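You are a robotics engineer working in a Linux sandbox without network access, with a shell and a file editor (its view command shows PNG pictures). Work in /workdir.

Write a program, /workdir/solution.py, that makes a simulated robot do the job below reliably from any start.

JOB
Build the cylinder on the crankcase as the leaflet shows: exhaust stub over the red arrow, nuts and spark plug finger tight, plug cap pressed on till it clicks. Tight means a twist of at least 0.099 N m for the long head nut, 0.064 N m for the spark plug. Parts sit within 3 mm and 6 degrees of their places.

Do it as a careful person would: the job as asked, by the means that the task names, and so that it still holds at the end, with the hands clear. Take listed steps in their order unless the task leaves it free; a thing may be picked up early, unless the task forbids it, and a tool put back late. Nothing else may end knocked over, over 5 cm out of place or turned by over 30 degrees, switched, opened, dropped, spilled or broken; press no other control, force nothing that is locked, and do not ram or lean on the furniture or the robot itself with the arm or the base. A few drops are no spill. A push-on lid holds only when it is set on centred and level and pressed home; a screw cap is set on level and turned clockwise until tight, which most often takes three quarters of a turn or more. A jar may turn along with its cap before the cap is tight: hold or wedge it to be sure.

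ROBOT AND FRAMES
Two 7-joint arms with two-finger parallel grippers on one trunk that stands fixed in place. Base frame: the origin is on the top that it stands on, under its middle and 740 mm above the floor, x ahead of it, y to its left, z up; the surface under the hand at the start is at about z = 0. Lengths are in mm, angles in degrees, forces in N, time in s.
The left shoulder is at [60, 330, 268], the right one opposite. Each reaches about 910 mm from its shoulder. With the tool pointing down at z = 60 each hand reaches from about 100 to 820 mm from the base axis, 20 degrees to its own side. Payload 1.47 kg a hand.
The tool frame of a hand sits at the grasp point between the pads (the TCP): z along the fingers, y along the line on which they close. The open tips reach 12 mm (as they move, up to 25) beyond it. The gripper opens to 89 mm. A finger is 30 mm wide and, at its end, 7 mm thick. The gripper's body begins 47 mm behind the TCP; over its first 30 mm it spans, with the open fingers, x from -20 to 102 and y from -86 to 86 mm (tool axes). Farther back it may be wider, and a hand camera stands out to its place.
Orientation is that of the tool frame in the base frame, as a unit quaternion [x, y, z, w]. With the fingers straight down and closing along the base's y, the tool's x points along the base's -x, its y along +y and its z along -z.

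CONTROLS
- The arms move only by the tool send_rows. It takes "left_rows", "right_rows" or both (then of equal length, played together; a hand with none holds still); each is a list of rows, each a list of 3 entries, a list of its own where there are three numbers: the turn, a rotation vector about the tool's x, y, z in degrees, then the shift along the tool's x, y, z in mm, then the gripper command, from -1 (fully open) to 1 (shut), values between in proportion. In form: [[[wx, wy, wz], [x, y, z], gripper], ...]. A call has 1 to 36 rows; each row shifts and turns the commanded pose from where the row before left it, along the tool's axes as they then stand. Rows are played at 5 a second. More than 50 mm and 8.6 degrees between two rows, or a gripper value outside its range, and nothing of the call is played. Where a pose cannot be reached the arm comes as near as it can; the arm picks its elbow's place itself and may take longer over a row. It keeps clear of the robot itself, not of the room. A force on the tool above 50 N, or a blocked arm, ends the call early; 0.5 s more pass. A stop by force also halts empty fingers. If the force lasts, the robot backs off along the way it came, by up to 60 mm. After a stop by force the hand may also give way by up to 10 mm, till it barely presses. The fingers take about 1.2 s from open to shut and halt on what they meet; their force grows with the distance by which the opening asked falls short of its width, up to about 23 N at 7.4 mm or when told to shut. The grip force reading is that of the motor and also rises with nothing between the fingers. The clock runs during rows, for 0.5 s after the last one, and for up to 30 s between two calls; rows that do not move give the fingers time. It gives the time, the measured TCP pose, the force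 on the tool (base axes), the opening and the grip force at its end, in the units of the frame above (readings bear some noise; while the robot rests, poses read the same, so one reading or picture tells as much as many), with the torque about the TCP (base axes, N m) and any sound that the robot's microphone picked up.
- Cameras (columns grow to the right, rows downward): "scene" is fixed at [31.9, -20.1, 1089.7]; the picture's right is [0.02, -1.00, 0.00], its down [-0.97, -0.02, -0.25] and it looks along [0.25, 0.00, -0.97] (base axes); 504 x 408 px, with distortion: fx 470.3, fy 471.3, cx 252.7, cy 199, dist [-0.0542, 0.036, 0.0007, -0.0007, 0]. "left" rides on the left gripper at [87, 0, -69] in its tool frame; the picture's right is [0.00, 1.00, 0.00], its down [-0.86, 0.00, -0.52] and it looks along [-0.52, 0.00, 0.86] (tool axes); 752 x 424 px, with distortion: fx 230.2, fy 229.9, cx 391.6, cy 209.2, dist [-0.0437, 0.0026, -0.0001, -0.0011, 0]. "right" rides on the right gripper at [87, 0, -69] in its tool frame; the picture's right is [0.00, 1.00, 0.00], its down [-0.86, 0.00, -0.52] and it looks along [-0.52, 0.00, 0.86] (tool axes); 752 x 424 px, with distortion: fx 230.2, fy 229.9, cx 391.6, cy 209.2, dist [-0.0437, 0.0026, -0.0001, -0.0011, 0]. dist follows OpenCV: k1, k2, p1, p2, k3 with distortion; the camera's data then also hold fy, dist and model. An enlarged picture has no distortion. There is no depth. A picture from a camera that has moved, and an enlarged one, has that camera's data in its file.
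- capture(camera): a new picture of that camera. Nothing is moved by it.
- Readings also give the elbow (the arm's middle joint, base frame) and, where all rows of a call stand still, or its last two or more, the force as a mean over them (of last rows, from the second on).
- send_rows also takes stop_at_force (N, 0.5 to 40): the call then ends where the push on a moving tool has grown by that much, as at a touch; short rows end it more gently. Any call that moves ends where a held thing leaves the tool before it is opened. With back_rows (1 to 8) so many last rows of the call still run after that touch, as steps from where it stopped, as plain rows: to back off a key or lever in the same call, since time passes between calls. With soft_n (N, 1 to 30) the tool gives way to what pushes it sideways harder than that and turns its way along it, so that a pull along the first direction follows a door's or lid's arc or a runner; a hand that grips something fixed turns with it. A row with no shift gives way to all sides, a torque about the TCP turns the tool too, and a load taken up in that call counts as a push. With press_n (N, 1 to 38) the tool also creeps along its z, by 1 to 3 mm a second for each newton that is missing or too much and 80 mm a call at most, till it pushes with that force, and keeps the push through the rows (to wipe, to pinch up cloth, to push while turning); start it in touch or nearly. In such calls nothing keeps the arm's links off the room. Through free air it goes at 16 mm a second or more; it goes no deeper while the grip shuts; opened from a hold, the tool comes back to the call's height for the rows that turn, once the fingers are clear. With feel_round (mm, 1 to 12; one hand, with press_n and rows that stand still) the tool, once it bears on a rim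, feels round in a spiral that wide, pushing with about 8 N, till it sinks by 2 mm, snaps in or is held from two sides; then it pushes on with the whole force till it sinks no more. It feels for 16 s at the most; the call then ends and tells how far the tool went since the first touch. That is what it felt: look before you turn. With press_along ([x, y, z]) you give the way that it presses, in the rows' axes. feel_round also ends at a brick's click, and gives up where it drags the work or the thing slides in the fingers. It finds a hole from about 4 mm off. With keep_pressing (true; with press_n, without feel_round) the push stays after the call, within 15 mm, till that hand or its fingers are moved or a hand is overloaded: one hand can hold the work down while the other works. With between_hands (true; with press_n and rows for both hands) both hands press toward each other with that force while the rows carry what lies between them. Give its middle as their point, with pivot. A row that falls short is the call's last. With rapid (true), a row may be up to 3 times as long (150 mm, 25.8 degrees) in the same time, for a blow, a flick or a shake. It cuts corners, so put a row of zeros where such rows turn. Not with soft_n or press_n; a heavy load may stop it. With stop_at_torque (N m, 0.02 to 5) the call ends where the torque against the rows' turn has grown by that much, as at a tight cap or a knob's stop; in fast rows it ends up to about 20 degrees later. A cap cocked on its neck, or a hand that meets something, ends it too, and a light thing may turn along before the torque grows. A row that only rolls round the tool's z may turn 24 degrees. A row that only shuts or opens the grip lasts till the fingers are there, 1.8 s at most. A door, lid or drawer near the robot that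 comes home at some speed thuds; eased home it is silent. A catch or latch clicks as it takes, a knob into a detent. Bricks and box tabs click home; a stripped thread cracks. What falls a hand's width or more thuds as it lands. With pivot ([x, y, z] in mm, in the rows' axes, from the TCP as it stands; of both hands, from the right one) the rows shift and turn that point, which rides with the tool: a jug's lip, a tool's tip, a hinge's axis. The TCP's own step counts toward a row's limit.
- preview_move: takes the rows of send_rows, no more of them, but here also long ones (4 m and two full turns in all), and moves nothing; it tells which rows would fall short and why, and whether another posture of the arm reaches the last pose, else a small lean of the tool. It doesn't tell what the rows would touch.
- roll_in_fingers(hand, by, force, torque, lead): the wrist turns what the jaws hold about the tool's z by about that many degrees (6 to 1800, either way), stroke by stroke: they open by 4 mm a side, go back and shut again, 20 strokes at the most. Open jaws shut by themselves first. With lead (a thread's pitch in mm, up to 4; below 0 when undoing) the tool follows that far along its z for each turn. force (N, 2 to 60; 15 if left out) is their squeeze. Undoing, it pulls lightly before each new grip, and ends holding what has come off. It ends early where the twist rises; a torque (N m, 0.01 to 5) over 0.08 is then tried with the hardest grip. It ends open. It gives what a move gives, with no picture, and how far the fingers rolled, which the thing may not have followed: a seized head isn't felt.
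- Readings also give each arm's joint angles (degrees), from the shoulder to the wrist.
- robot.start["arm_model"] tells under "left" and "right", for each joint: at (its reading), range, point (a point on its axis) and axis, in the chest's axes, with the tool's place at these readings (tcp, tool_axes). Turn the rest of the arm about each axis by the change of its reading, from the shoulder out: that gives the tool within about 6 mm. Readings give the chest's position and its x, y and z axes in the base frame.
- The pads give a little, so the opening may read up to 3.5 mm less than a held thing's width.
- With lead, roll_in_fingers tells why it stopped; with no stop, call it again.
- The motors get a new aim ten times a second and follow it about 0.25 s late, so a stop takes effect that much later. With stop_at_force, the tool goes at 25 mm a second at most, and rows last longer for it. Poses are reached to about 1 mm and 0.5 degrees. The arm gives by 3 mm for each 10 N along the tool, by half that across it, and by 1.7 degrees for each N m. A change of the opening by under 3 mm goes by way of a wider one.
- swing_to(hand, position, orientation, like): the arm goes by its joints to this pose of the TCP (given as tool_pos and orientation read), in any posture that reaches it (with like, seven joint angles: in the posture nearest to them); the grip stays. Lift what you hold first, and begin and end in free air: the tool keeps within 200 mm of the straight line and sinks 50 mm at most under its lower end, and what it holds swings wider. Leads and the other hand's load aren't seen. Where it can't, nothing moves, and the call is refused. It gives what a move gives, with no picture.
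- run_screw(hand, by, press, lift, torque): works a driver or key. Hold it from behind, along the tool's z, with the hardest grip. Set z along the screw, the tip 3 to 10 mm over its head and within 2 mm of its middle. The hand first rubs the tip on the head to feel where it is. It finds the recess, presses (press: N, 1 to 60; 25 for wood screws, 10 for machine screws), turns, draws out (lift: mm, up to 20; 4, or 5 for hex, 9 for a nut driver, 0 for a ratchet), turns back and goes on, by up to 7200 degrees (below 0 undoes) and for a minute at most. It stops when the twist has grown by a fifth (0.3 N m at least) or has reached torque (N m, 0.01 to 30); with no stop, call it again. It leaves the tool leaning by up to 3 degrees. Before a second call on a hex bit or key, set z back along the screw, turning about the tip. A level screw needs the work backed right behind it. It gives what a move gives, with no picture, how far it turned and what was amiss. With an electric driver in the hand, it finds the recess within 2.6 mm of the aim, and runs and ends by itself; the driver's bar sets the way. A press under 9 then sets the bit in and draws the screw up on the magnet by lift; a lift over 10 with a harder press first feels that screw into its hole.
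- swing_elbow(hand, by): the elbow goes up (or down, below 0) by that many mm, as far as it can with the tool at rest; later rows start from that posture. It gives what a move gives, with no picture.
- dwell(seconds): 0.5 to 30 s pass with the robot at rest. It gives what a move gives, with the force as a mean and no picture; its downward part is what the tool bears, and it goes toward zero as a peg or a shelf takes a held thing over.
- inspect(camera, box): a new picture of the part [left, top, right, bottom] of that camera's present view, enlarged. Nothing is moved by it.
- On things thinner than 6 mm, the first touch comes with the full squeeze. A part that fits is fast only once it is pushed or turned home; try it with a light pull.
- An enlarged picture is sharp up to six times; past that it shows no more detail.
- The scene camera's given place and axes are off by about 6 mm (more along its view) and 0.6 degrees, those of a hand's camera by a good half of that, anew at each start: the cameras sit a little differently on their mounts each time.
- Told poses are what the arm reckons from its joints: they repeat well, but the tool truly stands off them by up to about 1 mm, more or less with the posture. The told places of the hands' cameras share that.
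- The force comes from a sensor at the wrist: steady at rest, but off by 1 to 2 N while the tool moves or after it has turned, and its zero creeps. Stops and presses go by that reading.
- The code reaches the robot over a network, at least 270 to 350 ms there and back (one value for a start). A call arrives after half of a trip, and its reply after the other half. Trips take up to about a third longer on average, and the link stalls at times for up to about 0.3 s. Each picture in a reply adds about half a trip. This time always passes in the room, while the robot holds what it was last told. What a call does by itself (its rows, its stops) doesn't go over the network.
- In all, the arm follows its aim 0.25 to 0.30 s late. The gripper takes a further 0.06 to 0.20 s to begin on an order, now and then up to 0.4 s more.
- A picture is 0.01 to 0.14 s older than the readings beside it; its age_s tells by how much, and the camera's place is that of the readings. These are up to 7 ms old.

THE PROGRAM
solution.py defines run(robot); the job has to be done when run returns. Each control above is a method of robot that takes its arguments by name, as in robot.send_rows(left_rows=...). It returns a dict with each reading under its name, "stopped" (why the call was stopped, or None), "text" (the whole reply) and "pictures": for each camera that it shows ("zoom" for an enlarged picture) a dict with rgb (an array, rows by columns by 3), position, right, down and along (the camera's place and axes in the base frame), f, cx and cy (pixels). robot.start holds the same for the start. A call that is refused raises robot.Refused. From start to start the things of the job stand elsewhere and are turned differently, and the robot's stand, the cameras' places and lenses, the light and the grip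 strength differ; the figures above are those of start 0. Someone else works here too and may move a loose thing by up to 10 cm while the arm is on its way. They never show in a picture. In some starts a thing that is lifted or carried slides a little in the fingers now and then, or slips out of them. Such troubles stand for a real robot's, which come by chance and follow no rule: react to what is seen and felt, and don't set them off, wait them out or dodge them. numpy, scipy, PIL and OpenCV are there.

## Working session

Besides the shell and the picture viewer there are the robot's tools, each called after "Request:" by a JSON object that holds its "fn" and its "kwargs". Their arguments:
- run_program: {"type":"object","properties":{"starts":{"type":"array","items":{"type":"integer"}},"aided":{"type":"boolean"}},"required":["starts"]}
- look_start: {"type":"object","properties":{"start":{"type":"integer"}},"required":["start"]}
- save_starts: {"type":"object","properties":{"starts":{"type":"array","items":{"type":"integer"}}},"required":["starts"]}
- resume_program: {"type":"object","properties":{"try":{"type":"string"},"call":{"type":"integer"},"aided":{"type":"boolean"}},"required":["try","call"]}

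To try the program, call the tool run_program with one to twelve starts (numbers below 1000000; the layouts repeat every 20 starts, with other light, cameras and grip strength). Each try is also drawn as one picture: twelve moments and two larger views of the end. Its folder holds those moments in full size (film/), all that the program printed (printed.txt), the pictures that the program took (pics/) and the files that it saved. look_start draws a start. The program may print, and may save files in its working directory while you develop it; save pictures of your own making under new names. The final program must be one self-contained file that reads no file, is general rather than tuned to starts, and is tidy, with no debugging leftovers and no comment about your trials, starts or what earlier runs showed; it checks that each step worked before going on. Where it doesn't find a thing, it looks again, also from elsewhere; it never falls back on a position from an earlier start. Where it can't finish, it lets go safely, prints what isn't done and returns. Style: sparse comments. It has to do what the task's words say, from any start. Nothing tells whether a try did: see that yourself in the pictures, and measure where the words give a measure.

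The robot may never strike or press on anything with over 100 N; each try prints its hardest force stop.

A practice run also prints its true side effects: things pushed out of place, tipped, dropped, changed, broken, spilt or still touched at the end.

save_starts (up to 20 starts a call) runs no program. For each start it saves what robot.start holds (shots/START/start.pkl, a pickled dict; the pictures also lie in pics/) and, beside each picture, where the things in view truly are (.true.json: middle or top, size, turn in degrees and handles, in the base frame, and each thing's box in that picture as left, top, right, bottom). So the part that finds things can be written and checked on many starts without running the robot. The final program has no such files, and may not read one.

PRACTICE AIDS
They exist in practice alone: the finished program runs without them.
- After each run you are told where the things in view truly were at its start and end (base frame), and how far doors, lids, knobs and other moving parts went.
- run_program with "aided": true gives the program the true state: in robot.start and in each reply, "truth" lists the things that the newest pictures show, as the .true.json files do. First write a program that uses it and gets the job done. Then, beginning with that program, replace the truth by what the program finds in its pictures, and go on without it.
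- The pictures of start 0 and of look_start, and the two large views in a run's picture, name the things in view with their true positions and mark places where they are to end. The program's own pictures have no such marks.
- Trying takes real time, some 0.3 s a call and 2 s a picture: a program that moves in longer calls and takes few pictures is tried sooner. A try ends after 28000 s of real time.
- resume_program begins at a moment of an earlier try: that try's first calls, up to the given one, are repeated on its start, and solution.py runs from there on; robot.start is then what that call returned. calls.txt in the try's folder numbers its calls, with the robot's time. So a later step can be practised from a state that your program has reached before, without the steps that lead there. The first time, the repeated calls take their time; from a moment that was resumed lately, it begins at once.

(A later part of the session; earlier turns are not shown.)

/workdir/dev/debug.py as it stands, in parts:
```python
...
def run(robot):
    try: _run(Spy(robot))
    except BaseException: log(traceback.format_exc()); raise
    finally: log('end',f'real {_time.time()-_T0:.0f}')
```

```bash
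cd /workdir && sed -i 's/except BaseException: log(traceback.format_exc()); raise/except BaseException as e: log(traceback.format_exc()[-1500:] if not isinstance(e,RuntimeError) else e); print("DEV ABORT",repr(e))/' dev/debug.py && cut -c1-230 runs/014_start7/out.txt | awk '/==/{f=1} f' | grep -v '^ \|^Trace\|^$' | head -150
```

```text
[41 81s] == dowel real 123
[41 81s]  plan right fit 24.81 [ 378.4 -152.7   41.9] y15 t180.0 open 24.0 -> [270.4  69.5  96.9] y45 t180.0 1.2s
[43 91s]  rec dowel v25 [ 378.4 -152.7   17. ] 0.63 [ 378.4 -152.5   10. ] y0 t0.0 TRUE d[-0.4 -0.5 -0. ] y145 t0 0.6s
[43 91s]  plan right fit 24.64 [ 378.4 -152.5   41.9] y15 t180.0 open 24.0 -> [270.4  69.5  96.9] y45 t180.0 2.5s
[46 103s]  grasped 10.8 [ 0.5  0.  -0.1] [ 37.   -9.7  -8.  148.1  -1.7  41.5  15.8]
[48 107s]  hold v26 [73. 87.] [ 0.3 -0.4  1. ] [0.  1.4 0. ] 10.8 TRUE d[ 0.3 -0.3  0.9] y175 t0 0.1s
[49 110s]   > send_rows {'stop_at_force': 6} ['stopped in row 8 (right hand): touch'] [271.4, 69.9, 206.4] [0.3, -0.2, 0.0] 10.8
[50 110s]  hold v27 [89. 88.] [-0. -0.  0.] [0. 0. 0.] 10.8 TRUE d[ 1.2 -0.3  1.5] y175 t1 0.1s
[52 114s]   > send_rows {'stop_at_force': 6} ['stopped in row 8 (right hand): touch'] [270.6, 69.2, 186.0] [1.5, 3.1, -2.2] 10.8
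[52 114s]  lowered [-29.   29.2 153.2] y30 t0.2 [ 53.1   0.1   8.9 123.8   0.6  57.3  16.3]
[55 117s]  check v28 True 0.63 [-0.8 -0.8  0. ] y0 t0.0 TRUE d[ 0.6 -0.5  0. ] y142 t0
[55 117s] == dowel real 179
[55 117s]  plan left fit 26.13 [ 172.6 -140.8   31.9] y-90 t180.0 open 24.0 -> [329.4  11.4  96.9] y-60 t180.0 0.8s
[62 139s]  rec dowel v29 [ 172.6 -140.8    7. ] 0.67 [ 172.3 -139.6    0. ] y-0 t0.0 TRUE d[-0.3 -0.4 -0. ] y16 t0 0.2s
[62 139s]  plan left fit 15.24 [ 172.3 -139.6   31.9] y-90 t180.0 open 24.0 -> [329.4  11.4  96.9] y-60 t180.0 1.0s
[65 150s]  grasped 10.8 [0.8 0.  0. ] [ 49.7  12.4  27.9 123.6  -8.1  45.7  -7.6]
[67 153s]  hold v30 [66. 76. 75. 77. 72.] [-0.3  0.7  1.6] [-0.   1.5  0. ] 10.8 TRUE d[ 0.2 -0.5  1.5] y46 t0 0.2s
[68 159s]  lowered [ 27.6 -28.7 104.1] y30 t0.1 [ 33.4  -2.1  16.5 134.9   0.4  48.4 -10.7]
[71 162s]  check v31 True 0.54 [0.1 1.1 0. ] y0 t0.0 TRUE d[-0.4  0.6  0. ] y51 t0
[71 162s] == base gasket real 246
[71 162s]  plan left fit 45.02 [281.2 344.8  28.6] y0 t170.0 open 88.8 -> [300.4  42.9  83.6] y-90 t170.0 0.1s
[73 169s]  rec base gasket v32 [283.7 344.8  17.5] 1.0 [283.5 345.5  17. ] y0 t0.0 TRUE d[-0.5 -0.5  0.5] y0 t0 0.2s
[73 169s]  plan left fit 44.84 [281.  345.5  28.6] y0 t170.0 open 88.8 -> [300.4  42.9  83.6] y-90 t170.0 0.1s
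[76 178s]  grasped 80.0 [-0.2  0.  -1.3] [  5.7 -28.2  -9.8 164.   -6.3  54.1   1.4]
[78 182s]  hold v33 [77. 77.] [-0.6  0.7  2. ] [-0.1 -0.1  0.1] 80.0 TRUE d[-0.1 -0.6  1.3] y-90 t0 0.1s
[79 187s]   > send_rows {'stop_at_force': 3} ['stopped in row 16 (left hand): touch'] [300.1, 42.8, 135.2] [0.3, 0.5, 0.9] 80.0
[79 187s]  lowered [ -1.    0.8 123. ] y-90 t0.5 [ 40.   -5.1  13.  137.7  -5.7  55.  -33.9]
[82 191s]  check v34 True 0.89 [-0.5  0.  -0.7] y0 t0.2 TRUE d[-0.4 -0.4  0.5] y-90 t0
[82 191s] == barrel real 292
[82 191s]  plan left fit 1.68 [387.5 210.4  78.7] y-90 t180.0 open 42.0 -> [270.4  40.4 141.7] y-90 t180.0 0.1s
[84 196s]  rec barrel v35 [417.5 210.4  43. ] 0.67 [416.9 209.9  10. ] y0 t0.0 TRUE d[0.1 0.1 0. ] y0 t0 0.9s
[84 196s]  plan left fit 0.85 [386.9 209.9  78.7] y-90 t180.0 open 42.0 -> [270.4  40.4 141.7] y-90 t180.0 0.1s
[87 204s]  grasped 29.9 [0.5 0.  1.3] [ 28.2 -15.2  -8.  150.   -3.3  45.3 -66.9]
[89 208s]  hold v36 [86. 87.] [-0.5  0.9  1.7] [-0.3  0.   0.2] 29.9 TRUE d[-0.1 -0.3  1.3] y0 t0 0.1s
[90 215s]  lowered [-0.6  0.3 72.3] y0 t0.4 [ 38.3 -14.9  15.8 146.7   4.9  47.9 -39.4]
[93 218s]  check v37 True 0.8 [ 0.3  0.4 -0.8] y-0 t0.1 TRUE d[ 0.6 -0.4  0. ] y0 t0
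[93 218s] == head gasket real 339
[93 218s]  plan left fit 1.77 [410.3 345.   32.9] y0 t180.0 open 74.0 -> [300.4  40.4 154.9] y-90 t180.0 0.1s
[95 224s]  rec head gasket v38 [410.3 345.   17.5] 0.97 [410.8 345.4  17. ] y0 t0.0 TRUE d[-0.8 -0.4  0.5] y0 t0 0.2s
[95 224s]  plan left fit 0.93 [410.8 345.4  32.9] y0 t180.0 open 74.0 -> [300.4  40.4 154.9] y-90 t180.0 0.1s
[98 234s]  grasped 62.1 [0.7 0.  2.4] [  4.7 -11.4  -7.3 151.1  -2.8  40.3  -0.2]
[100 238s]  hold v39 [76. 75.] [-1.   0.7  1.5] [-0.3 -0.6  0.1] 62.1 TRUE d[ 0.2 -0.1  1.3] y-90 t0 0.1s
[101 241s]   > send_rows {'stop_at_force': 3} ['stopped in row 7 (left hand): touch'] [300.8, 39.6, 193.9] [0.3, 0.2, -0.7] 62.1
[102 241s]  hold v40 [78. 79.] [-0.1  0.  -0.3] [-0.5  2.5  0. ] 62.1 TRUE d[-0.1  0.1  1. ] y-90 t3 0.1s
[104 246s]  lowered [ -0.3   0.2 144.6] y-90 t0.5 [ 36.4 -12.3  14.4 140.5   1.8  52.8 -40.8]
[107 250s]  check v41 True 0.9 [-0.7  0.4 -0.5] y-0 t0.2 TRUE d[-0.4  0.6  0.5] y-90 t0
[107 250s] == head real 402
[107 250s]  plan left fit 3.53 [250.1 188.1  49.3] y-3 t180.0 open 38.0 -> [271.4  40.4 179.3] y-90 t180.0 0.0s
[109 255s]  rec head v42 [251.8 217.   22. ] 0.86 [251.7 217.2  10. ] y87 t0.0 TRUE d[-0.7 -0.2  0. ] y-93 t0 0.4s
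[109 255s]  plan left fit 1.74 [250.  188.2  49.3] y-3 t180.0 open 38.0 -> [271.4  40.4 179.3] y-90 t180.0 0.0s
[112 264s]  grasped 28.1 [0.4 0.  0.9] [ 20.2 -41.5  19.4 170.6  16.9  50.7  20.5]
[114 269s]  hold v43 [82. 82.] [-1.1  0.7  1.1] [-0.  -0.1 -0.1] 28.1 TRUE d[-0.2 -0.9  1.3] y-180 t0 0.2s
[115 272s]   > send_rows {'stop_at_force': 10} ['stopped in row 8 (left hand): touch'] [271.9, 39.7, 213.7] [-0.2, -0.1, -2.7] 28.1
[116 272s]  hold v44 [83. 84.] [0. 0. 0.] [-0.  -0.   0.1] 28.1 TRUE d[-0.1 -0.3  0.6] y-180 t0 0.2s
[118 276s]   > send_rows {'stop_at_force': 10} ['stopped in row 4 (left hand): touch'] [272.3, 39.8, 214.8] [-0.4, 0.1, -2.6] 28.1
[120 279s]   > send_rows {'stop_at_force': 10} ['stopped in row 4 (left hand): touch'] [273.3, 39.6, 215.9] [-0.8, 0.4, -2.5] 28.1
[121 279s]  hold v45 [82. 82.] [ 0.  -0.  -0.2] [ 0.2 -0.2  0.1] 28.1 TRUE d[-0.6 -0.   1. ] y-180 t0 0.2s
[123 284s]   > send_rows {'stop_at_force': 10} ['stopped in row 4 (left hand): touch'] [272.5, 40.4, 215.5] [-0.7, -0.2, -2.4] 28.1
[124 284s]  hold v46 [78. 78.] [-0. -0.  0.] [ 0.  -0.1  0.1] 28.1 TRUE d[-0.  -0.1  1. ] y-180 t0 0.2s
[126 289s]  lowered [ -0.7   0.5 139.4] y-0 t0.2 [ 39.8 -19.   13.2 143.9   6.   54.3 -41.1]
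[129 292s]  check v47 True 0.82 [ 0.1  0.5 -0.4] y-0 t0.1 TRUE d[-0.4  0.6  0. ] y-180 t0
[129 292s] == washer real 507
[129 292s]  plan left fit 2.01 [259.7 -90.4  38. ] y180 t180.0 open 28.0 -> [271.4  69.4 185. ] y-165 t180.0 0.5s
[131 298s]  rec washer v48 [259.7 -90.4  17.8] 1.0 [260.2 -89.5  17. ] y-0 t0.0 TRUE d[-0.2 -0.5  0.2] y0 t0 0.2s
[131 298s]  plan left fit 0.04 [260.2 -89.5  38. ] y180 t180.0 open 28.0 -> [271.4  69.4 185. ] y-165 t180.0 0.5s
[134 307s]  grasped 16.1 [ 0.1  0.  -0.6] [  48.8    8.4   15.8  127.8   -3.1   43.9 -113.4]
[136 310s]  hold v49 [86. 89.] [ 0.9  0.7 -0. ] [-0.  0. -0.] 16.1 TRUE d[ 0.4 -0.5 -0.1] y15 t2 0.1s
[137 313s]   > send_rows {'stop_at_force': 3} ['stopped in row 7 (left hand): touch'] [272.9, 69.6, 196.2] [0.2, -0.2, 0.1] 16.1
[138 313s]  hold v50 [43. 82. 82. 83. 79.] [-0.7 -0.   0.6] [-0.   3.9 -0. ] 16.1 TRUE d[-0.7 -0.7  1. ] y15 t4 0.2s
[140 317s]   > send_rows {'stop_at_force': 3} ['stopped in row 4 (left hand): touch'] [270.5, 68.3, 195.1] [-0.5, 0.3, -0.3] 16.1
[142 321s]   > send_rows {'stop_at_force': 3} ['stopped in row 3 (left hand): touch'] [271.2, 68.5, 195.7] [0.0, 0.1, 0.1] 16.1
[143 321s]  hold v51 [30. 38. 57. 54. 38.] [-5.7  0.   5. ] [0.  6.1 0. ] 16.1 TRUE d[-6.3 -1.8  6.2] y14 t9 0.2s
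[145 325s]   > send_rows {'stop_at_force': 3} ['stopped in row 2 (left hand): touch'] [263.2, 66.7, 196.2] [-0.2, 0.3, 0.8] 16.1
[145 325s]  lowered [-28.1  29.5 171.5] y15 t0.0 [  44.   -28.4   13.1  149.7   -4.    54.7 -106.9]
[146 326s]   > send_rows {} ['heard: thud'] [263.2, 66.8, 196.1] [0.2, 0.2, 0.3] 21.6
[148 328s]  check v52 False 0.25 [-2.1 -1.1 -0. ] y-0 t0.0 TRUE d[ -73.4   24.6 -163.8] y-21 t0
[150 331s]  check v53 False 0.25 [-2.3 -1.1 -0. ] y0 t0.0 TRUE d[ -73.4   24.6 -163.8] y-21 t0
[152 337s]  check v54 False 0.17 [ 0.6 -2.8 -0. ] y-0 t0.0 TRUE d[ -73.4   24.6 -163.8] y-21 t0
[154 342s]  check v55 False 0.18 [-0.3 -1.1  0. ] y0 t0.0 TRUE d[ -73.4   24.6 -163.8] y-21 t0
[154 342s] RECOVER Trouble('the washer is not on its seat')
[154 342s]  plan left fit 4.76 [ 260.  -145.3   38. ] y-0 t180.0 open 28.0 -> [271.4  69.4 185. ] y15 t180.0 0.5s
[156 348s]  rec washer v56 [ 260.  -145.3   17.8] 1.0 [ 261.1 -144.9   17. ] y-0 t0.0 TRUE d[-1.1 -0.1  0.2] y0 t0 0.2s
[156 348s]  plan left fit 3.14 [ 261.1 -144.9   38. ] y-0 t180.0 open 28.0 -> [271.4  69.4 185. ] y15 t180.0 0.4s
[159 357s]  grasped 16.1 [ 0.5  0.  -0.1] [ 13.9  29.9  58.7 114.  -31.6  53.9  89. ]
[161 361s]  hold v57 [94. 94.] [-0.9  0.8 -0. ] [0. 0. 0.] 16.1 TRUE d[-1.3 -0.2  0.6] y15 t1 0.1s
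[162 364s]  lowered [-29.1  28.7 168.4] y15 t0.1 [ -1.7 -36.   47.7 145.2  29.   63.9  41.5]
[165 367s]  check v58 True 0.86 [ 0.4  0.1 -0. ] y0 t0.0 TRUE d[-0.4  0.6  0.2] y17 t0
[165 367s] == washer real 631
[165 367s]  plan left fit 10.22 [ 260.3 -200.2   38. ] y-0 t180.0 open 28.0 -> [329.4  11.4 185. ] y15 t180.0 0.6s
[167 372s]  rec washer v59 [ 260.3 -200.2   17.8] 1.0 [ 261.1 -199.9   17. ] y-0 t0.0 TRUE d[-1.1 -0.1  0.2] y0 t0 0.2s
[167 372s]  plan left fit 10.1 [ 261.1 -199.9   38. ] y-0 t180.0 open 28.0 -> [329.4  11.4 185. ] y15 t180.0 0.5s
[170 381s]  grasped 16.1 [-0.6  0.  -0.5] [-66.6 -38.3 126.2 100.8  35.7  59.5  46.6]
[172 385s]  hold v60 [92. 93.] [0.1 0.8 0. ] [-0.  0. -0.] 16.1 TRUE d[-2.   0.1 -0.6] y15 t0 0.1s
[173 388s]   > send_rows {'stop_at_force': 3} ['stopped in row 7 (left hand): touch'] [330.2, 12.4, 189.8] [1.7, -2.3, -2.1] 16.1
[173 388s]  lowered [ 29.4 -29.  169.3] y15 t0.3 [-18.  -17.5  63.9 131.   18.7  58.3  49.7]
[176 391s]  check v61 True 0.78 [ 0.3 -0.3  0. ] y-0 t0.0 TRUE d[-0.4 -0.4  0.2] y10 t0
[176 391s] == washer real 668
[176 391s]  plan left fit 17.12 [ 260.6 -255.    38. ] y0 t180.0 open 28.0 -> [329.4  69.4 185. ] y30 t180.0 1.0s
[178 397s]  rec washer v62 [ 260.6 -255.    17.8] 1.0 [ 261.2 -254.7   17. ] y0 t0.0 TRUE d[-1.2 -0.3  0.2] y0 t0 0.3s
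[178 397s]  plan left fit 16.91 [ 261.2 -254.7   38. ] y0 t180.0 open 28.0 -> [329.4  69.4 185. ] y30 t180.0 1.2s
[181 407s]  grasped 16.1 [ 0.6  0.  -0.3] [ 34.3  47.9  52.   84.9 -39.5  66.9  92.8]
[183 411s]  hold v63 [92. 93.] [-0.5  0.8 -0. ] [0. 0. 0.] 16.1 TRUE d[-1.9 -0.8 -0.1] y30 t1 0.1s
[184 414s]   > send_rows {'stop_at_force': 3} ['stopped in row 6 (left hand): touch'] [329.1, 69.7, 195.2] [1.2, -1.1, -1.2] 16.1
[185 414s]  hold v64 [88. 89.] [-0.1  0.  -0. ] [-0.  0.  0.] 16.1 TRUE d[-1.8 -1.  -0.7] y30 t1 0.1s
[187 418s]   > send_rows {'stop_at_force': 3} ['stopped in row 4 (left hand): touch'] [329.1, 69.6, 196.0] [0.8, -1.0, -0.4] 16.1
[189 422s]   > send_rows {'stop_at_force': 3} ['stopped in row 4 (left hand): touch'] [329.4, 70.2, 192.9] [0.1, -1.1, -0.5] 16.1
[190 422s]  hold v65 [78. 77.] [0. 0. 0.] [-0.  0.  0.] 16.1 TRUE d[-1.4 -0.6 -0.3] y31 t0 0.1s
[192 426s]   > send_rows {'stop_at_force': 3} ['stopped in row 3 (left hand): touch'] [329.5, 70.4, 195.6] [0.4, -3.3, -1.9] 16.1
[193 426s]  hold v66 [93. 94.] [ 0. -0. -0.] [0. 0. 0.] 16.1 TRUE d[-1.5 -0.6  0.4] y30 t0 0.1s
[195 429s]   > send_rows {'stop_at_force': 3} ['stopped in row 3 (left hand): touch'] [327.7, 72.4, 197.1] [0.0, 0.2, -0.1] 16.1
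[197 433s]   > send_rows {'stop_at_force': 3} ['stopped in row 4 (left hand): touch'] [328.5, 69.3, 195.4] [0.4, 0.7, 0.4] 16.1
[198 433s]  hold v67 [20. 31. 34. 27. 40.] [0. 0. 0.] [-0. -0.  0.] 16.1 TRUE d[-1.6 -0.9  1.5] y29 t12 0.4s
[200 437s]   > send_rows {'stop_at_force': 3} ['stopped in row 3 (left hand): touch'] [329.0, 69.1, 194.8] [0.1, 0.7, -0.2] 15.6
[201 437s]  hold v68 [22. 30. 34. 34. 34.] [0. 0. 0.] [-0. -0.  0.] 15.6 TRUE d[-2.  -0.5  1.8] y29 t13 0.3s
[203 441s]   > send_rows {'stop_at_force': 3} ['heard: thud', 'stopped in row 3 (left hand): touch'] [331.1, 70.4, 193.8] [1.1, 0.2, -4.3] 7.6
[203 441s] RECOVER Trouble('the washer slipped from the fingers')
[208 449s]  rec washer v70 [202.  100.   11.1] 1.0 [199.1  93.8  -0. ] y-0 t0.0 TRUE d[-1.1  0.2  0.2] y-21 t0 0.2s
[209 449s]  rec washer v71 [468.  216.   11.1] 0.11 [472.3 209.4  10. ] y0 t0.0 TRUE d[-4.3  5.6  6.2] y147 t90 0.2s
[209 449s] scan v69 missing [('washer', 1)] 0.6s
[209 449s] RECOVER Trouble('no hand can get at the washer')
[209 449s] RECOVER Trouble('no hand can get at the washer')
[209 449s] Traceback (most recent call last):
<run_path>.Trouble: no hand can get at the washer
During handling of the above exception, another exception occurred:
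RuntimeError: too many recoveries
[209 449s] end real 835
```

```bash
cd /workdir && cat > dev/o.sh <<'E'
# o.sh start [from [to]] : compact log of the last run of that start
d=$(ls -d runs/*_start$1 | tail -1); [ -d "runs/$1" ] && d=runs/$1
grep '^\[' $d/out.txt | awk -v a=${2:-0} -v b=${3:-99999} '{n=substr($1,2)+0; if(n>=a&&n<=b)print}' | sed "s/ \+/ /g; s/\[ /[/g; s/send_rows //; s/'stop_at_force': /F/; s/stopped in row //; s/ (left hand)//; s/ (right hand)//; s/ t180.0//g; s/ [0-9.]*s$//; s/'//g; s/TRUE d/T/; s/ y-\?0 t0.0//; s/,//g" | cut -c1-${W:-200}
E
sh dev/o.sh 9 35 | grep -v ' plan '
```

```text
[35 77s] leaflet [531.5 14. 0. ]
[36 77s] rec plug cap v19 [304. -374. 48.9] 0.72 [290.4 -354. 11.3] y-3 t90.6 az-93 T[-2. 0.8 -1. ] y87 t90
[37 77s] rec nut v20 [504. -172. 24.] 0.78 [495. -169.2 5.8] y89 t90.5 az-1 T[-1. 1.4 1.3] y-1 t90
[38 77s] rec nut v21 [422. -334. 24.] 0.89 [422.7 -332.6 10. ] y8 t0.0 T[-1.7 0.6 0. ] y-170 t0
[39 77s] rec nut v22 [192. -248. 24.] 0.7 [181. -249.2 0. ] y59 t0.0 T[-2. 1.2 -0. ] y-9 t0
[39 77s] rec spark plug v19 [310. -304. 54.8] 0.74 [303.9 -305.8 10. ] y7 t0.0 T[-1.9 0.8 -0. ] y67 t0
[40 77s] rec washer v23 [260. -198. 11.1] 1.0 [261.8 -201.2 17. ] T[-1.8 1.2 0.2] y0 t0
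[40 77s] rec washer v23 [258. -86. 11.1] 1.0 [261.7 -91.5 17. ] T[-1.7 1.5 0.2] y0 t0
[40 77s] rec washer v23 [258. -252. 11.1] 1.0 [261.8 -256.1 17. ] T[-1.8 1.1 0.2] y0 t0
[40 77s] rec washer v23 [260. -148. 11.1] 1.0 [261.7 -146.3 17. ] T[-1.7 1.3 0.2] y0 t0
[40 77s] scan v18 missing []
[40 77s] == dowel real 114
[42 90s] rec dowel v24 [162.9 -61.3 7. ] 0.67 [163.7 -61.2 0. ] T[-1.7 0.2 -0. ] y118 t0
[45 102s] grasped 10.9 [0.3 0. -0.8] [62.1 -25.9 7.5 162.4 4.5 43.3 5.5]
[47 105s] hold v25 [72. 86.] [-3.2 -0.1 1.2] [-0. 1.2 0. ] 10.9 T[-1.8 1.3 1.1] y133 t0
[48 108s] > {F6} [7: touch] [273.7 71.3 203.9] [-0.1 -0.1 0.5] 10.9
[49 108s] hold v26 [84. 85.] [0. 0. -0.] [0. -0. -0.] 10.9 T[-1.4 0.9 1.3] y133 t2
[51 112s] > {F6} [4: touch] [274.0 71.9 203.9] [-0.5 0.1 0.9] 10.9
[53 115s] > {F6} [4: touch] [274.9 71.5 204.0] [0.1 0.0 0.6] 10.9
[54 115s] hold v27 [73. 82.] [-0.3 0. 0. ] [0. -0. -0.] 10.9 T[-1. 1. 1.4] y133 t5
[56 119s] > {F6} [4: touch] [273.3 73.4 203.5] [0.1 0.3 0.8] 10.9
[57 119s] hold v28 [68. 83. 82. 81. 57.] [0.4 0. -0.6] [0. -4.4 0. ] 10.9 T[-2. 0.8 1.2] y133 t6
[59 123s] > {F6} [4: touch] [272.3 69.7 202.6] [-0.6 -0.6 0.2] 10.9
[61 126s] > {F6} [4: touch] [272.4 69.8 202.2] [-0.5 -0.6 0.1] 10.9
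[62 126s] hold v29 [76. 86.] [0.4 -0. -0.5] [0. -2.1 -0. ] 10.9 T[-1.8 0.4 0.8] y132 t3
[64 130s] > {F6} [4: touch] [272.4 68.3 202.7] [-1.3 -0.3 0.6] 10.9
[65 130s] hold v30 [85. 85.] [-0. 0. -0.] [0. 0. 0.] 10.9 T[-2. 0.4 0.6] y132 t1
[67 134s] > {F6} [4: touch] [276.1 68.6 204.0] [0.0 -0.1 0.8] 10.9
[69 137s] > {F6} [4: touch] [273.8 70.9 203.7] [0.0 -0.3 0.3] 10.9
[70 137s] hold v31 [85. 83.] [-0.1 -0. -0. ] [0. -0. 0.] 10.9 T[-2.1 1.2 0.7] y132 t2
[72 141s] > {F6} [4: touch] [272.5 70.8 203.4] [0.1 0.1 0.1] 10.9
[73 141s] hold v32 [61. 83. 83. 82. 85.] [0. 0. -0.3] [0. -4.1 -0. ] 10.9 T[-2. 0.9 0.8] y133 t5
[75 146s] > {F6} [4: touch] [270.4 68.0 203.0] [0.5 -0.3 0.1] 10.9
[77 150s] > {F6} [8: touch] [271.1 66.6 183.6] [1.8 3.7 -2.9] 10.9
[77 150s] lowered [-30.5 28. 155.5] y15 t0.5 [58. -6.5 3. 134.2 3.9 43.7 -16.5]
[80 153s] check v33 True 0.47 [-0.4 -0.5 0. ] T[-1.7 0.5 0. ] y85 t0
[80 153s] == dowel real 246
[82 159s] rec dowel v34 [169.6 116.4 7. ] 0.6 [171.2 117. 0. ] T[-2.2 0. -0. ] y-108 t0
[86 172s] grasped 10.9 [0.6 0. 2. ] [61.5 7.3 14.9 128.6 -3.1 44.2 33.3]
[88 176s] hold v35 [80. 80.] [-1.7 -0.1 -0. ] [-0. -0. -0.] 10.9 T[-2.1 1.3 0.7] y-168 t0
[89 179s] > {F6} [8: touch] [331.2 9.7 206.1] [-0.9 -0.3 0.5] 10.9
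[90 179s] hold v36 [82. 84.] [-0. -0. -0.] [-0. -0. 0.] 10.9 T[-2.1 0.4 -0.1] y-168 t0
[92 183s] > {F6} [4: touch] [331.1 10.3 205.6] [-0.8 0.5 0.5] 10.9
[94 186s] > {F6} [4: touch] [334.0 9.7 207.1] [0.0 -0.1 0.5] 10.9
[95 186s] hold v37 [82. 83.] [-0.1 0. -0. ] [-0. -0. 0.] 10.9 T[-1.9 0.8 0.8] y-168 t1
[97 190s] > {F6} [4: touch] [332.0 11.4 207.1] [0.3 -0.3 0.2] 10.9
[98 190s] hold v38 [83. 82.] [-0. -0. -0.] [-0. -0. 0.] 10.9 T[-2.2 0.8 0.2] y-168 t1
[100 197s] lowered [27.7 -28.7 102.8] y-60 t0.3 [44.7 1.1 6.9 132.3 -0.4 46.8 66.7]
[103 201s] check v39 True 0.64 [-0.6 -0.8 0. ] T[-1.8 0.5 0. ] y-172 t0
[103 201s] == base gasket real 317
[105 206s] rec base gasket v40 [282.3 344.4 17.5] 1.0 [285.6 344.6 17. ] T[-2.6 0.4 0.5] y0 t0
[112 227s] rec base gasket v41 [285.6 344.6 17.5] 1.0 [282.5 345. 17. ] T[0.5 0. 0.5] y0 t0
[115 236s] grasped 79.9 [-1. 0. -0.2] [9.9 -28.9 -14.5 164. -8.7 54.4 3.5]
[117 241s] hold v42 [87. 87.] [0.4 -0.5 1. ] [0.4 -0.3 -0.3] 79.9 T[0.6 -0.4 1.1] y-90 t1
[118 246s] > {F3} [16: touch] [298.9 42.1 135.0] [0.2 0.1 0.0] 79.9
[118 246s] lowered [-0.3 0.2 122.7] y-90 t0.3 [42.7 -4.9 10.3 137.4 -5.4 55.4 -34.1]
[121 249s] check v43 True 0.85 [-0. 0.5 -0.7] y-0 t0.1 T[0.5 -0. 0.5] y-90 t0
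[121 249s] == barrel real 388
[123 253s] rec barrel v44 [444.6 189.4 43. ] 0.69 [444.6 188.5 10. ] y14 t0.0 T[0.2 0.4 0. ] y14 t0
[126 262s] grasped 29.9 [1.2 0. 2.1] [29. -7.9 -6.3 143. -1.3 44.9 -52.2]
[128 265s] hold v45 [88. 88.] [-0.6 -0.1 1.7] [-0.4 -0.2 -0.1] 29.9 T[0.4 0.2 0.9] y0 t0
[129 272s] lowered [0.2 -0. 72.6] y0 t0.2 [43. -15.3 11.3 147.3 3.5 47.5 -38. ]
[132 275s] check v46 True 0.86 [-0.1 0.5 -0.4] y-0 t0.1 T[0.5 1. 0. ] y0 t0
[132 275s] == head gasket real 433
[134 281s] rec head gasket v47 [409.1 344.8 17.5] 0.99 [409.6 345. 17. ] T[0.4 -0. 0.5] y0 t0
[137 291s] grasped 61.9 [0.4 0. 2.8] [6.7 -11.9 -9.5 151.3 -2.9 40.3 0.1]
[139 295s] hold v48 [85. 85.] [1.1 -0.5 1. ] [0.8 -0.7 0.4] 61.9 T[0.5 0.1 0.7] y-90 t1
[140 299s] lowered [0.9 -0.3 145.2] y-90 t0.2 [40.5 -13.7 9.1 142.2 4. 51.2 -42.3]
[143 302s] check v49 True 0.96 [-0.4 0.2 -0.6] y1 t0.2 T[0.5 -0. 0.5] y-89 t0
[143 302s] == head real 475
[145 307s] rec head v50 [274.8 209.7 22. ] 0.87 [274.8 209.6 10. ] T[0.2 0.4 0. ] y0 t0
[146 311s] > {F4} [14: touch] [304.0 210.1 58.2] [-0.3 -0.2 1.6] 37.7
[146 311s] RECOVER Trouble(the fingers met something on their way to the head)
[149 321s] rec head v51 [274.8 209.6 22. ] 0.22 [300.1 177.6 5.2] y8 t2.2 T[-3.2 -16. 4.9] y-3 t0
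[149 321s] RECOVER Trouble(the head is not where it was seen)
[152 328s] rec head v53 [304. 162. 26.8] 0.85 [297.4 161.9 10. ] y177 t0.0 T[-0.4 0.1 0. ] y-3 t0
[152 328s] scan v52 missing []
[154 335s] rec head v54 [297.4 161.9 22. ] 0.88 [296.9 162.6 10. ] y177 t0.0 T[0.1 -0.6 0. ] y-3 t0
[157 344s] grasped 27.9 [-0.5 0. 0.1] [0.1 -23.1 34.2 157. 18.2 43.7 106.1]
[159 347s] hold v55 [84. 84.] [0.5 -0.3 0.9] [0.1 -0.3 -0.1] 27.9 T[0.4 0.3 0.7] y0 t0
[160 351s] lowered [-0.3 -0. 139.7] y180 t0.3 [-1.2 -15.8 46.4 136.6 13.8 55.3 126.2]
[163 354s] check v56 True 0.84 [0.2 0.3 -0. ] y0 t0.3 T[0.5 -0. 0. ] y0 t0
[163 354s] == washer real 562
[165 360s] rec washer v57 [261.7 -91.5 17.8] 1.0 [259.9 -90. 17. ] T[0.1 0. 0.2] y0 t0
[168 370s] grasped 16.0 [0.3 0. -0.4] [18.6 12.2 47. 127.1 -12.5 45.4 73.7]
[170 373s] hold v58 [88. 88.] [1.8 -0.3 0. ] [0. 0. -0.] 16.0 T[0. -0.2 -0. ] y15 t1
[171 376s] > {F3} [7: touch] [268.5 68.7 196.9] [1.2 0.4 0.2] 16.0
[172 376s] hold v59 [53. 88. 88. 90. 88.] [-0.5 -0. 0.4] [0. 2.2 -0. ] 16.0 T[0. 0.1 0.4] y15 t2
[174 380s] > {F3} [4: touch] [269.6 68.4 196.9] [0.8 0.4 0.4] 16.0
[176 383s] > {F3} [4: touch] [271.0 68.8 195.9] [0.0 -0.1 0.0] 16.0
[177 383s] hold v60 [90. 90.] [-0.1 0. 0. ] [0. 0. -0.] 16.0 T[0.4 0.4 0.1] y15 t1
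[179 387s] > {F3} [4: touch] [270.4 69.1 194.3] [1.0 -0.2 -0.7] 16.0
[180 387s] hold v61 [90. 90.] [-0. -0. 0.] [0. 0. -0.] 16.0 T[0. -0.3 0.6] y15 t1
[182 391s] > {F3} [3: touch] [268.0 68.7 197.0] [-0.8 0.4 0.6] 16.0
[184 394s] > {F3} [4: touch] [269.0 68.4 196.8] [-0.3 0.3 0.7] 16.0
[185 394s] hold v62 [47. 88. 87. 89. 88.] [-0.1 -0. 0. ] [0. 3.8 0. ] 16.0 T[0.3 -0.2 0.4] y15 t4
[187 398s] > {F3} [4: touch] [271.5 68.0 196.9] [0.1 0.5 0.4] 16.0
[188 398s] hold v63 [87. 87.] [-0. -0. 0.] [0. -0. -0.] 16.0 T[0.2 0.5 0.5] y15 t0
[190 402s] > {F3} [4: touch] [273.4 68.5 196.4] [-0.4 0.3 0.6] 16.0
[192 406s] lowered [-27.8 30.3 169.3] y15 t0.2 [12.1 -25.5 32.7 143.5 20.9 63.6 46.8]
[195 409s] check v64 True 0.92 [0.3 0.3 -0. ] T[0.5 0. 0.2] y14 t0
[195 409s] == washer real 680
[197 414s] rec washer v65 [261.7 -146.3 17.8] 1.0 [259.8 -144.9 17. ] T[0.2 -0.1 0.2] y0 t0
[200 423s] grasped 16.0 [0.8 0. -0.6] [25.6 22.8 44.9 115.3 -20.7 50. 81.7]
[202 426s] hold v66 [82. 86.] [2. -0.3 0. ] [0. 0. -0.] 16.0 T[-0.6 -0.6 0.1] y15 t1
[203 429s] > {F3} [7: touch] [325.7 9.7 197.1] [-0.4 0.3 1.0] 16.0
[204 429s] hold v67 [78. 89.] [-0.9 -0. 1. ] [0. 0.6 -0. ] 16.0 T[0.9 -0.1 0.6] y15 t1
[206 433s] > {F3} [4: touch] [327.5 10.7 195.6] [0.8 0.2 -0.9] 16.0
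[208 436s] lowered [29.1 -28.7 169.4] y15 t0.2 [6.7 -9.9 41.7 131.2 8.3 56.9 58.5]
[211 439s] check v68 True 0.95 [0.2 0.4 -0. ] T[0.4 -0.1 0.2] y17 t0
[211 439s] == washer real 740
[213 444s] rec washer v69 [261.8 -201.2 17.8] 1.0 [260. -199.8 17. ] T[0. -0.2 0.2] y0 t0
[216 454s] grasped 16.0 [0.8 0. 0. ] [32.1 33.2 44. 101.8 -27.4 56.3 87.2]
[218 458s] hold v70 [84. 85.] [1.1 -0.3 -0. ] [0. 0. 0.] 16.0 T[-0. -0.4 -0.2] y30 t0
[219 461s] > {F3} [7: touch] [326.9 68.1 196.9] [0.5 0.4 -0.1] 16.0
[220 461s] hold v71 [80. 81.] [0. -0. -0.] [0. 0. 0.] 16.0 T[0.4 -0.6 0.2] y30 t0
[222 465s] > {F3} [4: touch] [326.4 67.3 197.1] [-0.3 0.2 0.5] 16.0
[224 468s] > {F3} [4: touch] [327.9 67.9 195.6] [0.0 0.6 0.2] 16.0
[225 468s] hold v72 [46. 91. 91. 91. 91.] [-0.6 -0. 0.6] [0. 2.5 -0. ] 16.0 T[0.9 -0.1 0.9] y30 t3
[227 472s] lowered [29.5 30.2 168.9] y30 t0.1 [4.9 -18.8 35.7 138.6 15.6 58.7 60.8]
[230 475s] check v73 True 0.87 [0. -0.1 0. ] T[0.5 -0.1 0.2] y30 t0
[230 475s] == washer real 810
[232 481s] rec washer v74 [261.8 -256.1 17.8] 1.0 [259.7 -255.1 17. ] T[0.3 0.1 0.2] y0 t0
[235 490s] grasped 16.0 [-0.9 0. 0.5] [40.4 42.9 41.8 85.9 -30.5 62.9 88.8]
[237 494s] hold v75 [87. 88.] [1.8 -0.3 -0. ] [-0. 0. -0.] 16.0 T[-0.5 -0.3 0. ] y15 t1
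[238 497s] > {F3} [7: touch] [270.6 10.8 197.2] [0.6 0.8 -0.2] 16.0
[239 497s] hold v76 [87. 87.] [-0. -0. -0.] [-0. 0. 0.] 16.0 T[-0.4 -0.9 0.5] y15 t1
[241 501s] > {F3} [4: touch] [269.0 9.5 197.9] [0.1 0.3 0.8] 16.0
[243 504s] lowered [-27.3 -29. 168.3] y15 t0.3 [11.6 -19.2 42.3 137.9 15.5 57.4 59. ]
[246 507s] check v77 True 0.9 [0.3 0.3 -0. ] T[0.4 0. 0.2] y15 t0
[246 507s] == nut real 867
[248 512s] rec nut v78 [181. -249.2 10. ] 0.83 [178.9 -248.1 -0. ] y53 t0.0 T[0.1 0.1 0. ] y-9 t0
[252 524s] grasped 13.3 [-1.3 0. 0.3] [41.3 39.4 46.9 94.3 -32.1 60.7 91.4]
[254 528s] hold v79 [41. 43. 86. 85. 51.] [1. -0.3 1.3] [-0. 0.3 -2.8] 13.3 T[0.7 -0. 0.8] y17 t0
[255 531s] > {F7} [7: touch] [271.4 69.3 204.3] [0.8 0.0 0.3] 13.3
[255 531s] lowered [-28.4 29.5 171.8] y75 t0.2 [8.7 -31.9 38. 144.1 21.5 63.7 45. ]
[269 611s] > roll_in_fingers {} [fingers rolled: 159.0 strokes: 3 stopped: the twist at the wrist rose to the torque asked for] [270.4 68.9 198.2] [0.1 0.4 0.1] 21.1
[271 612s] check v80 True 0.76 [-0.8 0.8 -0. ] y34 t0.0 T[-0.5 0. 0.4] y107 t0
[271 612s] == nut real 1254
[271 612s] Traceback (most recent call last):
[271 612s] end real 1254
```

```bash
cd /workdir && for s in 4 7 9 13 16; do sh dev/o.sh $s | grep ' cal'; done; sh dev/o.sh 4 40 100| grep -v ' plan '; sh dev/o.sh 16 40
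```

```text
[11 29s] calibrate miss 0.2
[11 29s] cal left [2. -2.7 0.1] y0 t0.2 [300.4 89.4 0. ]
[35 74s] calibrate miss 0.22
[35 74s] cal right [-0.2 -0.9 3.1] y-0 t0.4 [299.7 90.1 0. ]
[11 29s] calibrate miss 0.19
[11 29s] cal left [1.8 -3.8 -0.9] y-0 t0.1 [300.4 40.4 0. ]
[34 75s] calibrate miss 0.34
[34 75s] cal right [-1.3 2.3 2.2] y-0 t0.2 [299.5 40.6 0. ]
[209 449s] Traceback (most recent call last):
[11 29s] calibrate miss 0.22
[11 29s] cal left [-0.7 1.2 0.1] y0 t0.4 [299.5 40. 0. ]
[33 71s] calibrate miss 0.21
[33 71s] cal right [-0.3 1.1 -0.6] y0 t0.3 [301.7 39.5 0. ]
[271 612s] Traceback (most recent call last):
[11 29s] calibrate miss 0.26
[11 29s] cal left [1.8 0.8 2.3] y-0 t0.1 [299.6 40.2 0. ]
[36 76s] calibrate miss 0.26
[36 76s] cal right [1.7 -1.2 -0.5] y-0 t0.2 [300.2 38.8 0. ]
[11 30s] calibrate miss 0.33
[11 30s] cal left [-0.6 1.3 -2.1] y-0 t0.1 [249.8 -9.4 0. ]
[35 81s] calibrate miss 0.21
[35 81s] cal right [-3.7 -3.6 0.2] [249.1 -10.6 0. ] y0 t0.0
[58 163s] Traceback (most recent call last):
[40 80s] rec dowel v23 [350. -136. 19.8] 0.93 [350.3 -136.6 10. ] T[0.7 0.6 -0. ] y31 t0
[40 80s] scan v20 missing []
[40 80s] == dowel real 119
[42 89s] rec dowel v24 [350.3 -136.6 17. ] 0.72 [350.4 -136.3 10. ] T[0.6 0.3 -0. ] y31 t0
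[45 99s] grasped 10.8 [-0.1 0. 0.7] [46.5 -13. -13.1 151.1 -4. 41.5 21.9]
[47 103s] hold v25 [77. 83.] [1.3 0.7 -0. ] [0. -0. 0.] 10.8 T[-0.1 -0.3 0.1] y61 t0
[48 106s] > {F6} [7: touch] [270.3 118.8 207.0] [0.2 -0.2 -0.2] 11.2
[49 106s] hold v26 [80. 78.] [-0.3 0. -0. ] [-0. -0. -0.] 11.2 T[-0.1 0. 0.6] y60 t2
[51 110s] > {F6} [4: touch] [268.9 119.1 208.5] [-0.1 -0.3 1.1] 11.2
[53 116s] lowered [-27.5 28.3 103.6] y30 t0.4 [61. 11.3 4.2 118.9 -1.5 50. 20.9]
[56 119s] check v27 False 0.64 [-1.2 -0.9 0. ] T[0.2 -0.2 -0. ] y60 t0
[58 124s] check v28 True 0.69 [-1. 0.2 -0. ] T[0.2 -0.2 -0. ] y60 t0
[58 124s] == dowel real 186
[60 129s] rec dowel v29 [173.4 -24. 7. ] 0.73 [171.8 -22.3 0. ] T[0.2 0.3 -0. ] y82 t0
[63 140s] grasped 10.8 [-1.3 0. -0.4] [66.8 -17. 3.2 155.3 1.2 41.8 98.6]
[65 143s] hold v30 [82. 83.] [1.5 0.7 0. ] [-0. -0. 0.] 10.8 T[-0. -0.2 0.2] y82 t0
[66 146s] > {F6} [6: touch] [328.9 62.3 207.9] [-0.2 -0.1 0.1] 10.8
[67 146s] hold v31 [80. 77.] [-0.1 0. -0. ] [-0. -0. -0.] 10.8 T[-0.1 -0.1 0.7] y82 t1
[69 150s] > {F6} [4: touch] [329.6 60.7 206.2] [0.1 -0.5 0.2] 10.8
[71 153s] > {F6} [4: touch] [329.2 62.8 207.5] [-0.2 0.0 0.6] 10.8
[72 153s] hold v32 [77. 75.] [-0.2 -0. 0. ] [-0. 0. -0.] 10.8 T[-0.1 0.6 1.1] y81 t2
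[74 157s] > {F6} [4: touch] [329.6 61.1 206.1] [-0.2 -0.6 0.5] 10.8
[75 157s] hold v33 [74. 81.] [-0. 0. -0.] [0. 0. -0.] 10.8 T[0.4 0.1 0.3] y81 t2
[77 160s] > {F6} [4: touch] [327.7 63.3 207.4] [-0.1 -0.4 0.7] 10.8
[79 164s] > {F6} [4: touch] [329.1 60.7 205.6] [1.9 -0.1 -0.6] 10.8
[80 164s] hold v34 [70. 81. 80. 81. 81.] [-0.6 -0. 0.5] [0. 5. -0.] 10.8 T[0.5 -0.6 1.6] y80 t4
[82 171s] lowered [28.8 -29.9 103.9] y-0 t0.2 [55.9 7.9 -2.7 123.4 6.7 49.5 79.1]
[85 174s] check v35 True 0.52 [-0.4 0.1 0. ] T[0.4 0. -0. ] y93 t0
[85 174s] == base gasket real 289
[92 194s] rec base gasket v36 [283.3 393.1 17.5] 1.0 [283.7 394.3 17. ] T[-0.7 0.7 0.5] y0 t0
[95 202s] grasped 79.9 [-2.9 0. -0.6] [1.3 -40.3 -21.5 172.4 -18.9 47.3 -2.4]
[97 207s] hold v37 [71. 72. 71. 37. 34.] [-0.7 -0.3 0.6] [-0.3 -0.4 -0. ] 79.9 T[-0.3 0.1 1.1] y-90 t0
[98 212s] lowered [1.5 -0.1 120.2] y-90 t0.3 [46.9 -16.4 -1.5 151.3 -1. 44.5 -43.7]
[40 86s] rec nut v23 [258. -358. 24.] 0.77 [260. -357.9 10. ] y10 t0.0 T[1. -0.1 0. ] y-108 t0
[41 86s] rec nut v24 [254. -190. 24.] 0.82 [256.9 -191.3 10. ] y-4 t0.0 T[1.1 0.3 0. ] y179 t0
[41 86s] rec washer v24 [204. -192. 11.1] 1.0 [208.6 -195.4 17. ] T[1.4 0.4 0.2] y0 t0
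[41 86s] rec washer v23 [204. -248. 11.1] 1.0 [208.7 -250.3 17. ] T[1.3 0.3 0.2] y0 t0
[41 86s] rec washer v24 [204. -136. 11.1] 1.0 [208.6 -140.5 17. ] T[1.4 0.5 0.2] y0 t0
[41 86s] rec washer v23 [202. -302. 11.1] 1.0 [208.7 -305.2 17. ] T[1.3 0.2 0.2] y0 t0
[42 86s] rec dowel v25 [122. -262. 19.8] 0.67 [111.1 -264.4 -0. ] T[0.9 0.4 0. ] y-49 t0
[42 86s] rec dowel v25 [170. -334. 19.8] 0.74 [163.1 -337.1 -0. ] T[7.9 3.1 10. ] y-18 t0
[42 86s] scan v20 missing []
[42 86s] == dowel real 133
[42 86s] RECOVER Trouble(no hand can get at the dowel)
[42 86s] plan right stand 74.34 [114.1 -259.2 33.6] y60 t143.0 az-120 open 24.0 -> [294.9 -135.5 43.5] y-90 t143.0 az90
[44 100s] rec dowel v26 [111.1 -264.4 7. ] 0.72 [111.3 -265. 0. ] T[0.7 1. -0. ] y-49 t0
[44 100s] plan right stand 75.15 [114.3 -259.7 33.6] y60 t143.0 az-120 open 24.0 -> [294.9 -135.5 43.5] y-90 t143.0 az90
[45 107s] > {F4} ["right hand out of reach approached as far as the arm can: row 20 (row 20: the arm would meet the robots body; short by 4.0 mm and 0.0 degrees)"] [120.7 -247.3 48.1] [0.1 -0.2 0.0] 2
[45 107s] RECOVER Trouble(the fingers met something on their way to the dowel)
[46 112s] plan right stand 100.15 [114.3 -259.7 33.6] y60 t143.0 az-120 open 24.0 -> [294.9 -135.5 43.5] y-90 t143.0 az90
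[48 117s] rec dowel v27 [111.3 -265. 7. ] 0.75 [111.3 -264.7 0. ] T[0.7 0.7 -0. ] y-49 t0
[48 117s] plan right stand 99.17 [114.3 -259.4 33.6] y60 t143.0 az-120 open 24.0 -> [294.9 -135.5 43.5] y-90 t143.0 az90
[49 124s] > {F4} ["right hand out of reach approached as far as the arm can: row 20 (row 20: the arm would meet the robots body; short by 5.0 mm and 0.0 degrees)"] [120.6 -246.8 50.6] [-0.1 0.2 -0.1] 
[49 124s] RECOVER Trouble(the fingers met something on their way to the dowel)
[50 129s] RECOVER Trouble(no hand can get at the dowel)
[50 129s] plan left stand 104.27 [113.4 -261.1 33.3] y60 t150.0 az-120 open 24.0 -> [297. -133. 43.2] y-60 t150.0 az120
[57 155s] rec dowel v28 [111.3 -264.7 7. ] 0.66 [112.1 -263.3 0. ] T[-0.1 -0.7 -0. ] y-49 t0
[57 155s] plan left stand 87.12 [114.2 -259.7 33.3] y60 t150.0 az-120 open 24.0 -> [297. -133. 43.2] y-60 t150.0 az120
[58 163s] > {F4} ["left hand out of reach approached as far as the arm can: row 17 (row 17: the arm would meet the robots body; short by 5.0 mm and 0.0 degrees)"] [121.1 -249.6 55.1] [0.1 -0.1 -0.1] 2
[58 163s] Traceback (most recent call last):
[58 163s] end real 223
```

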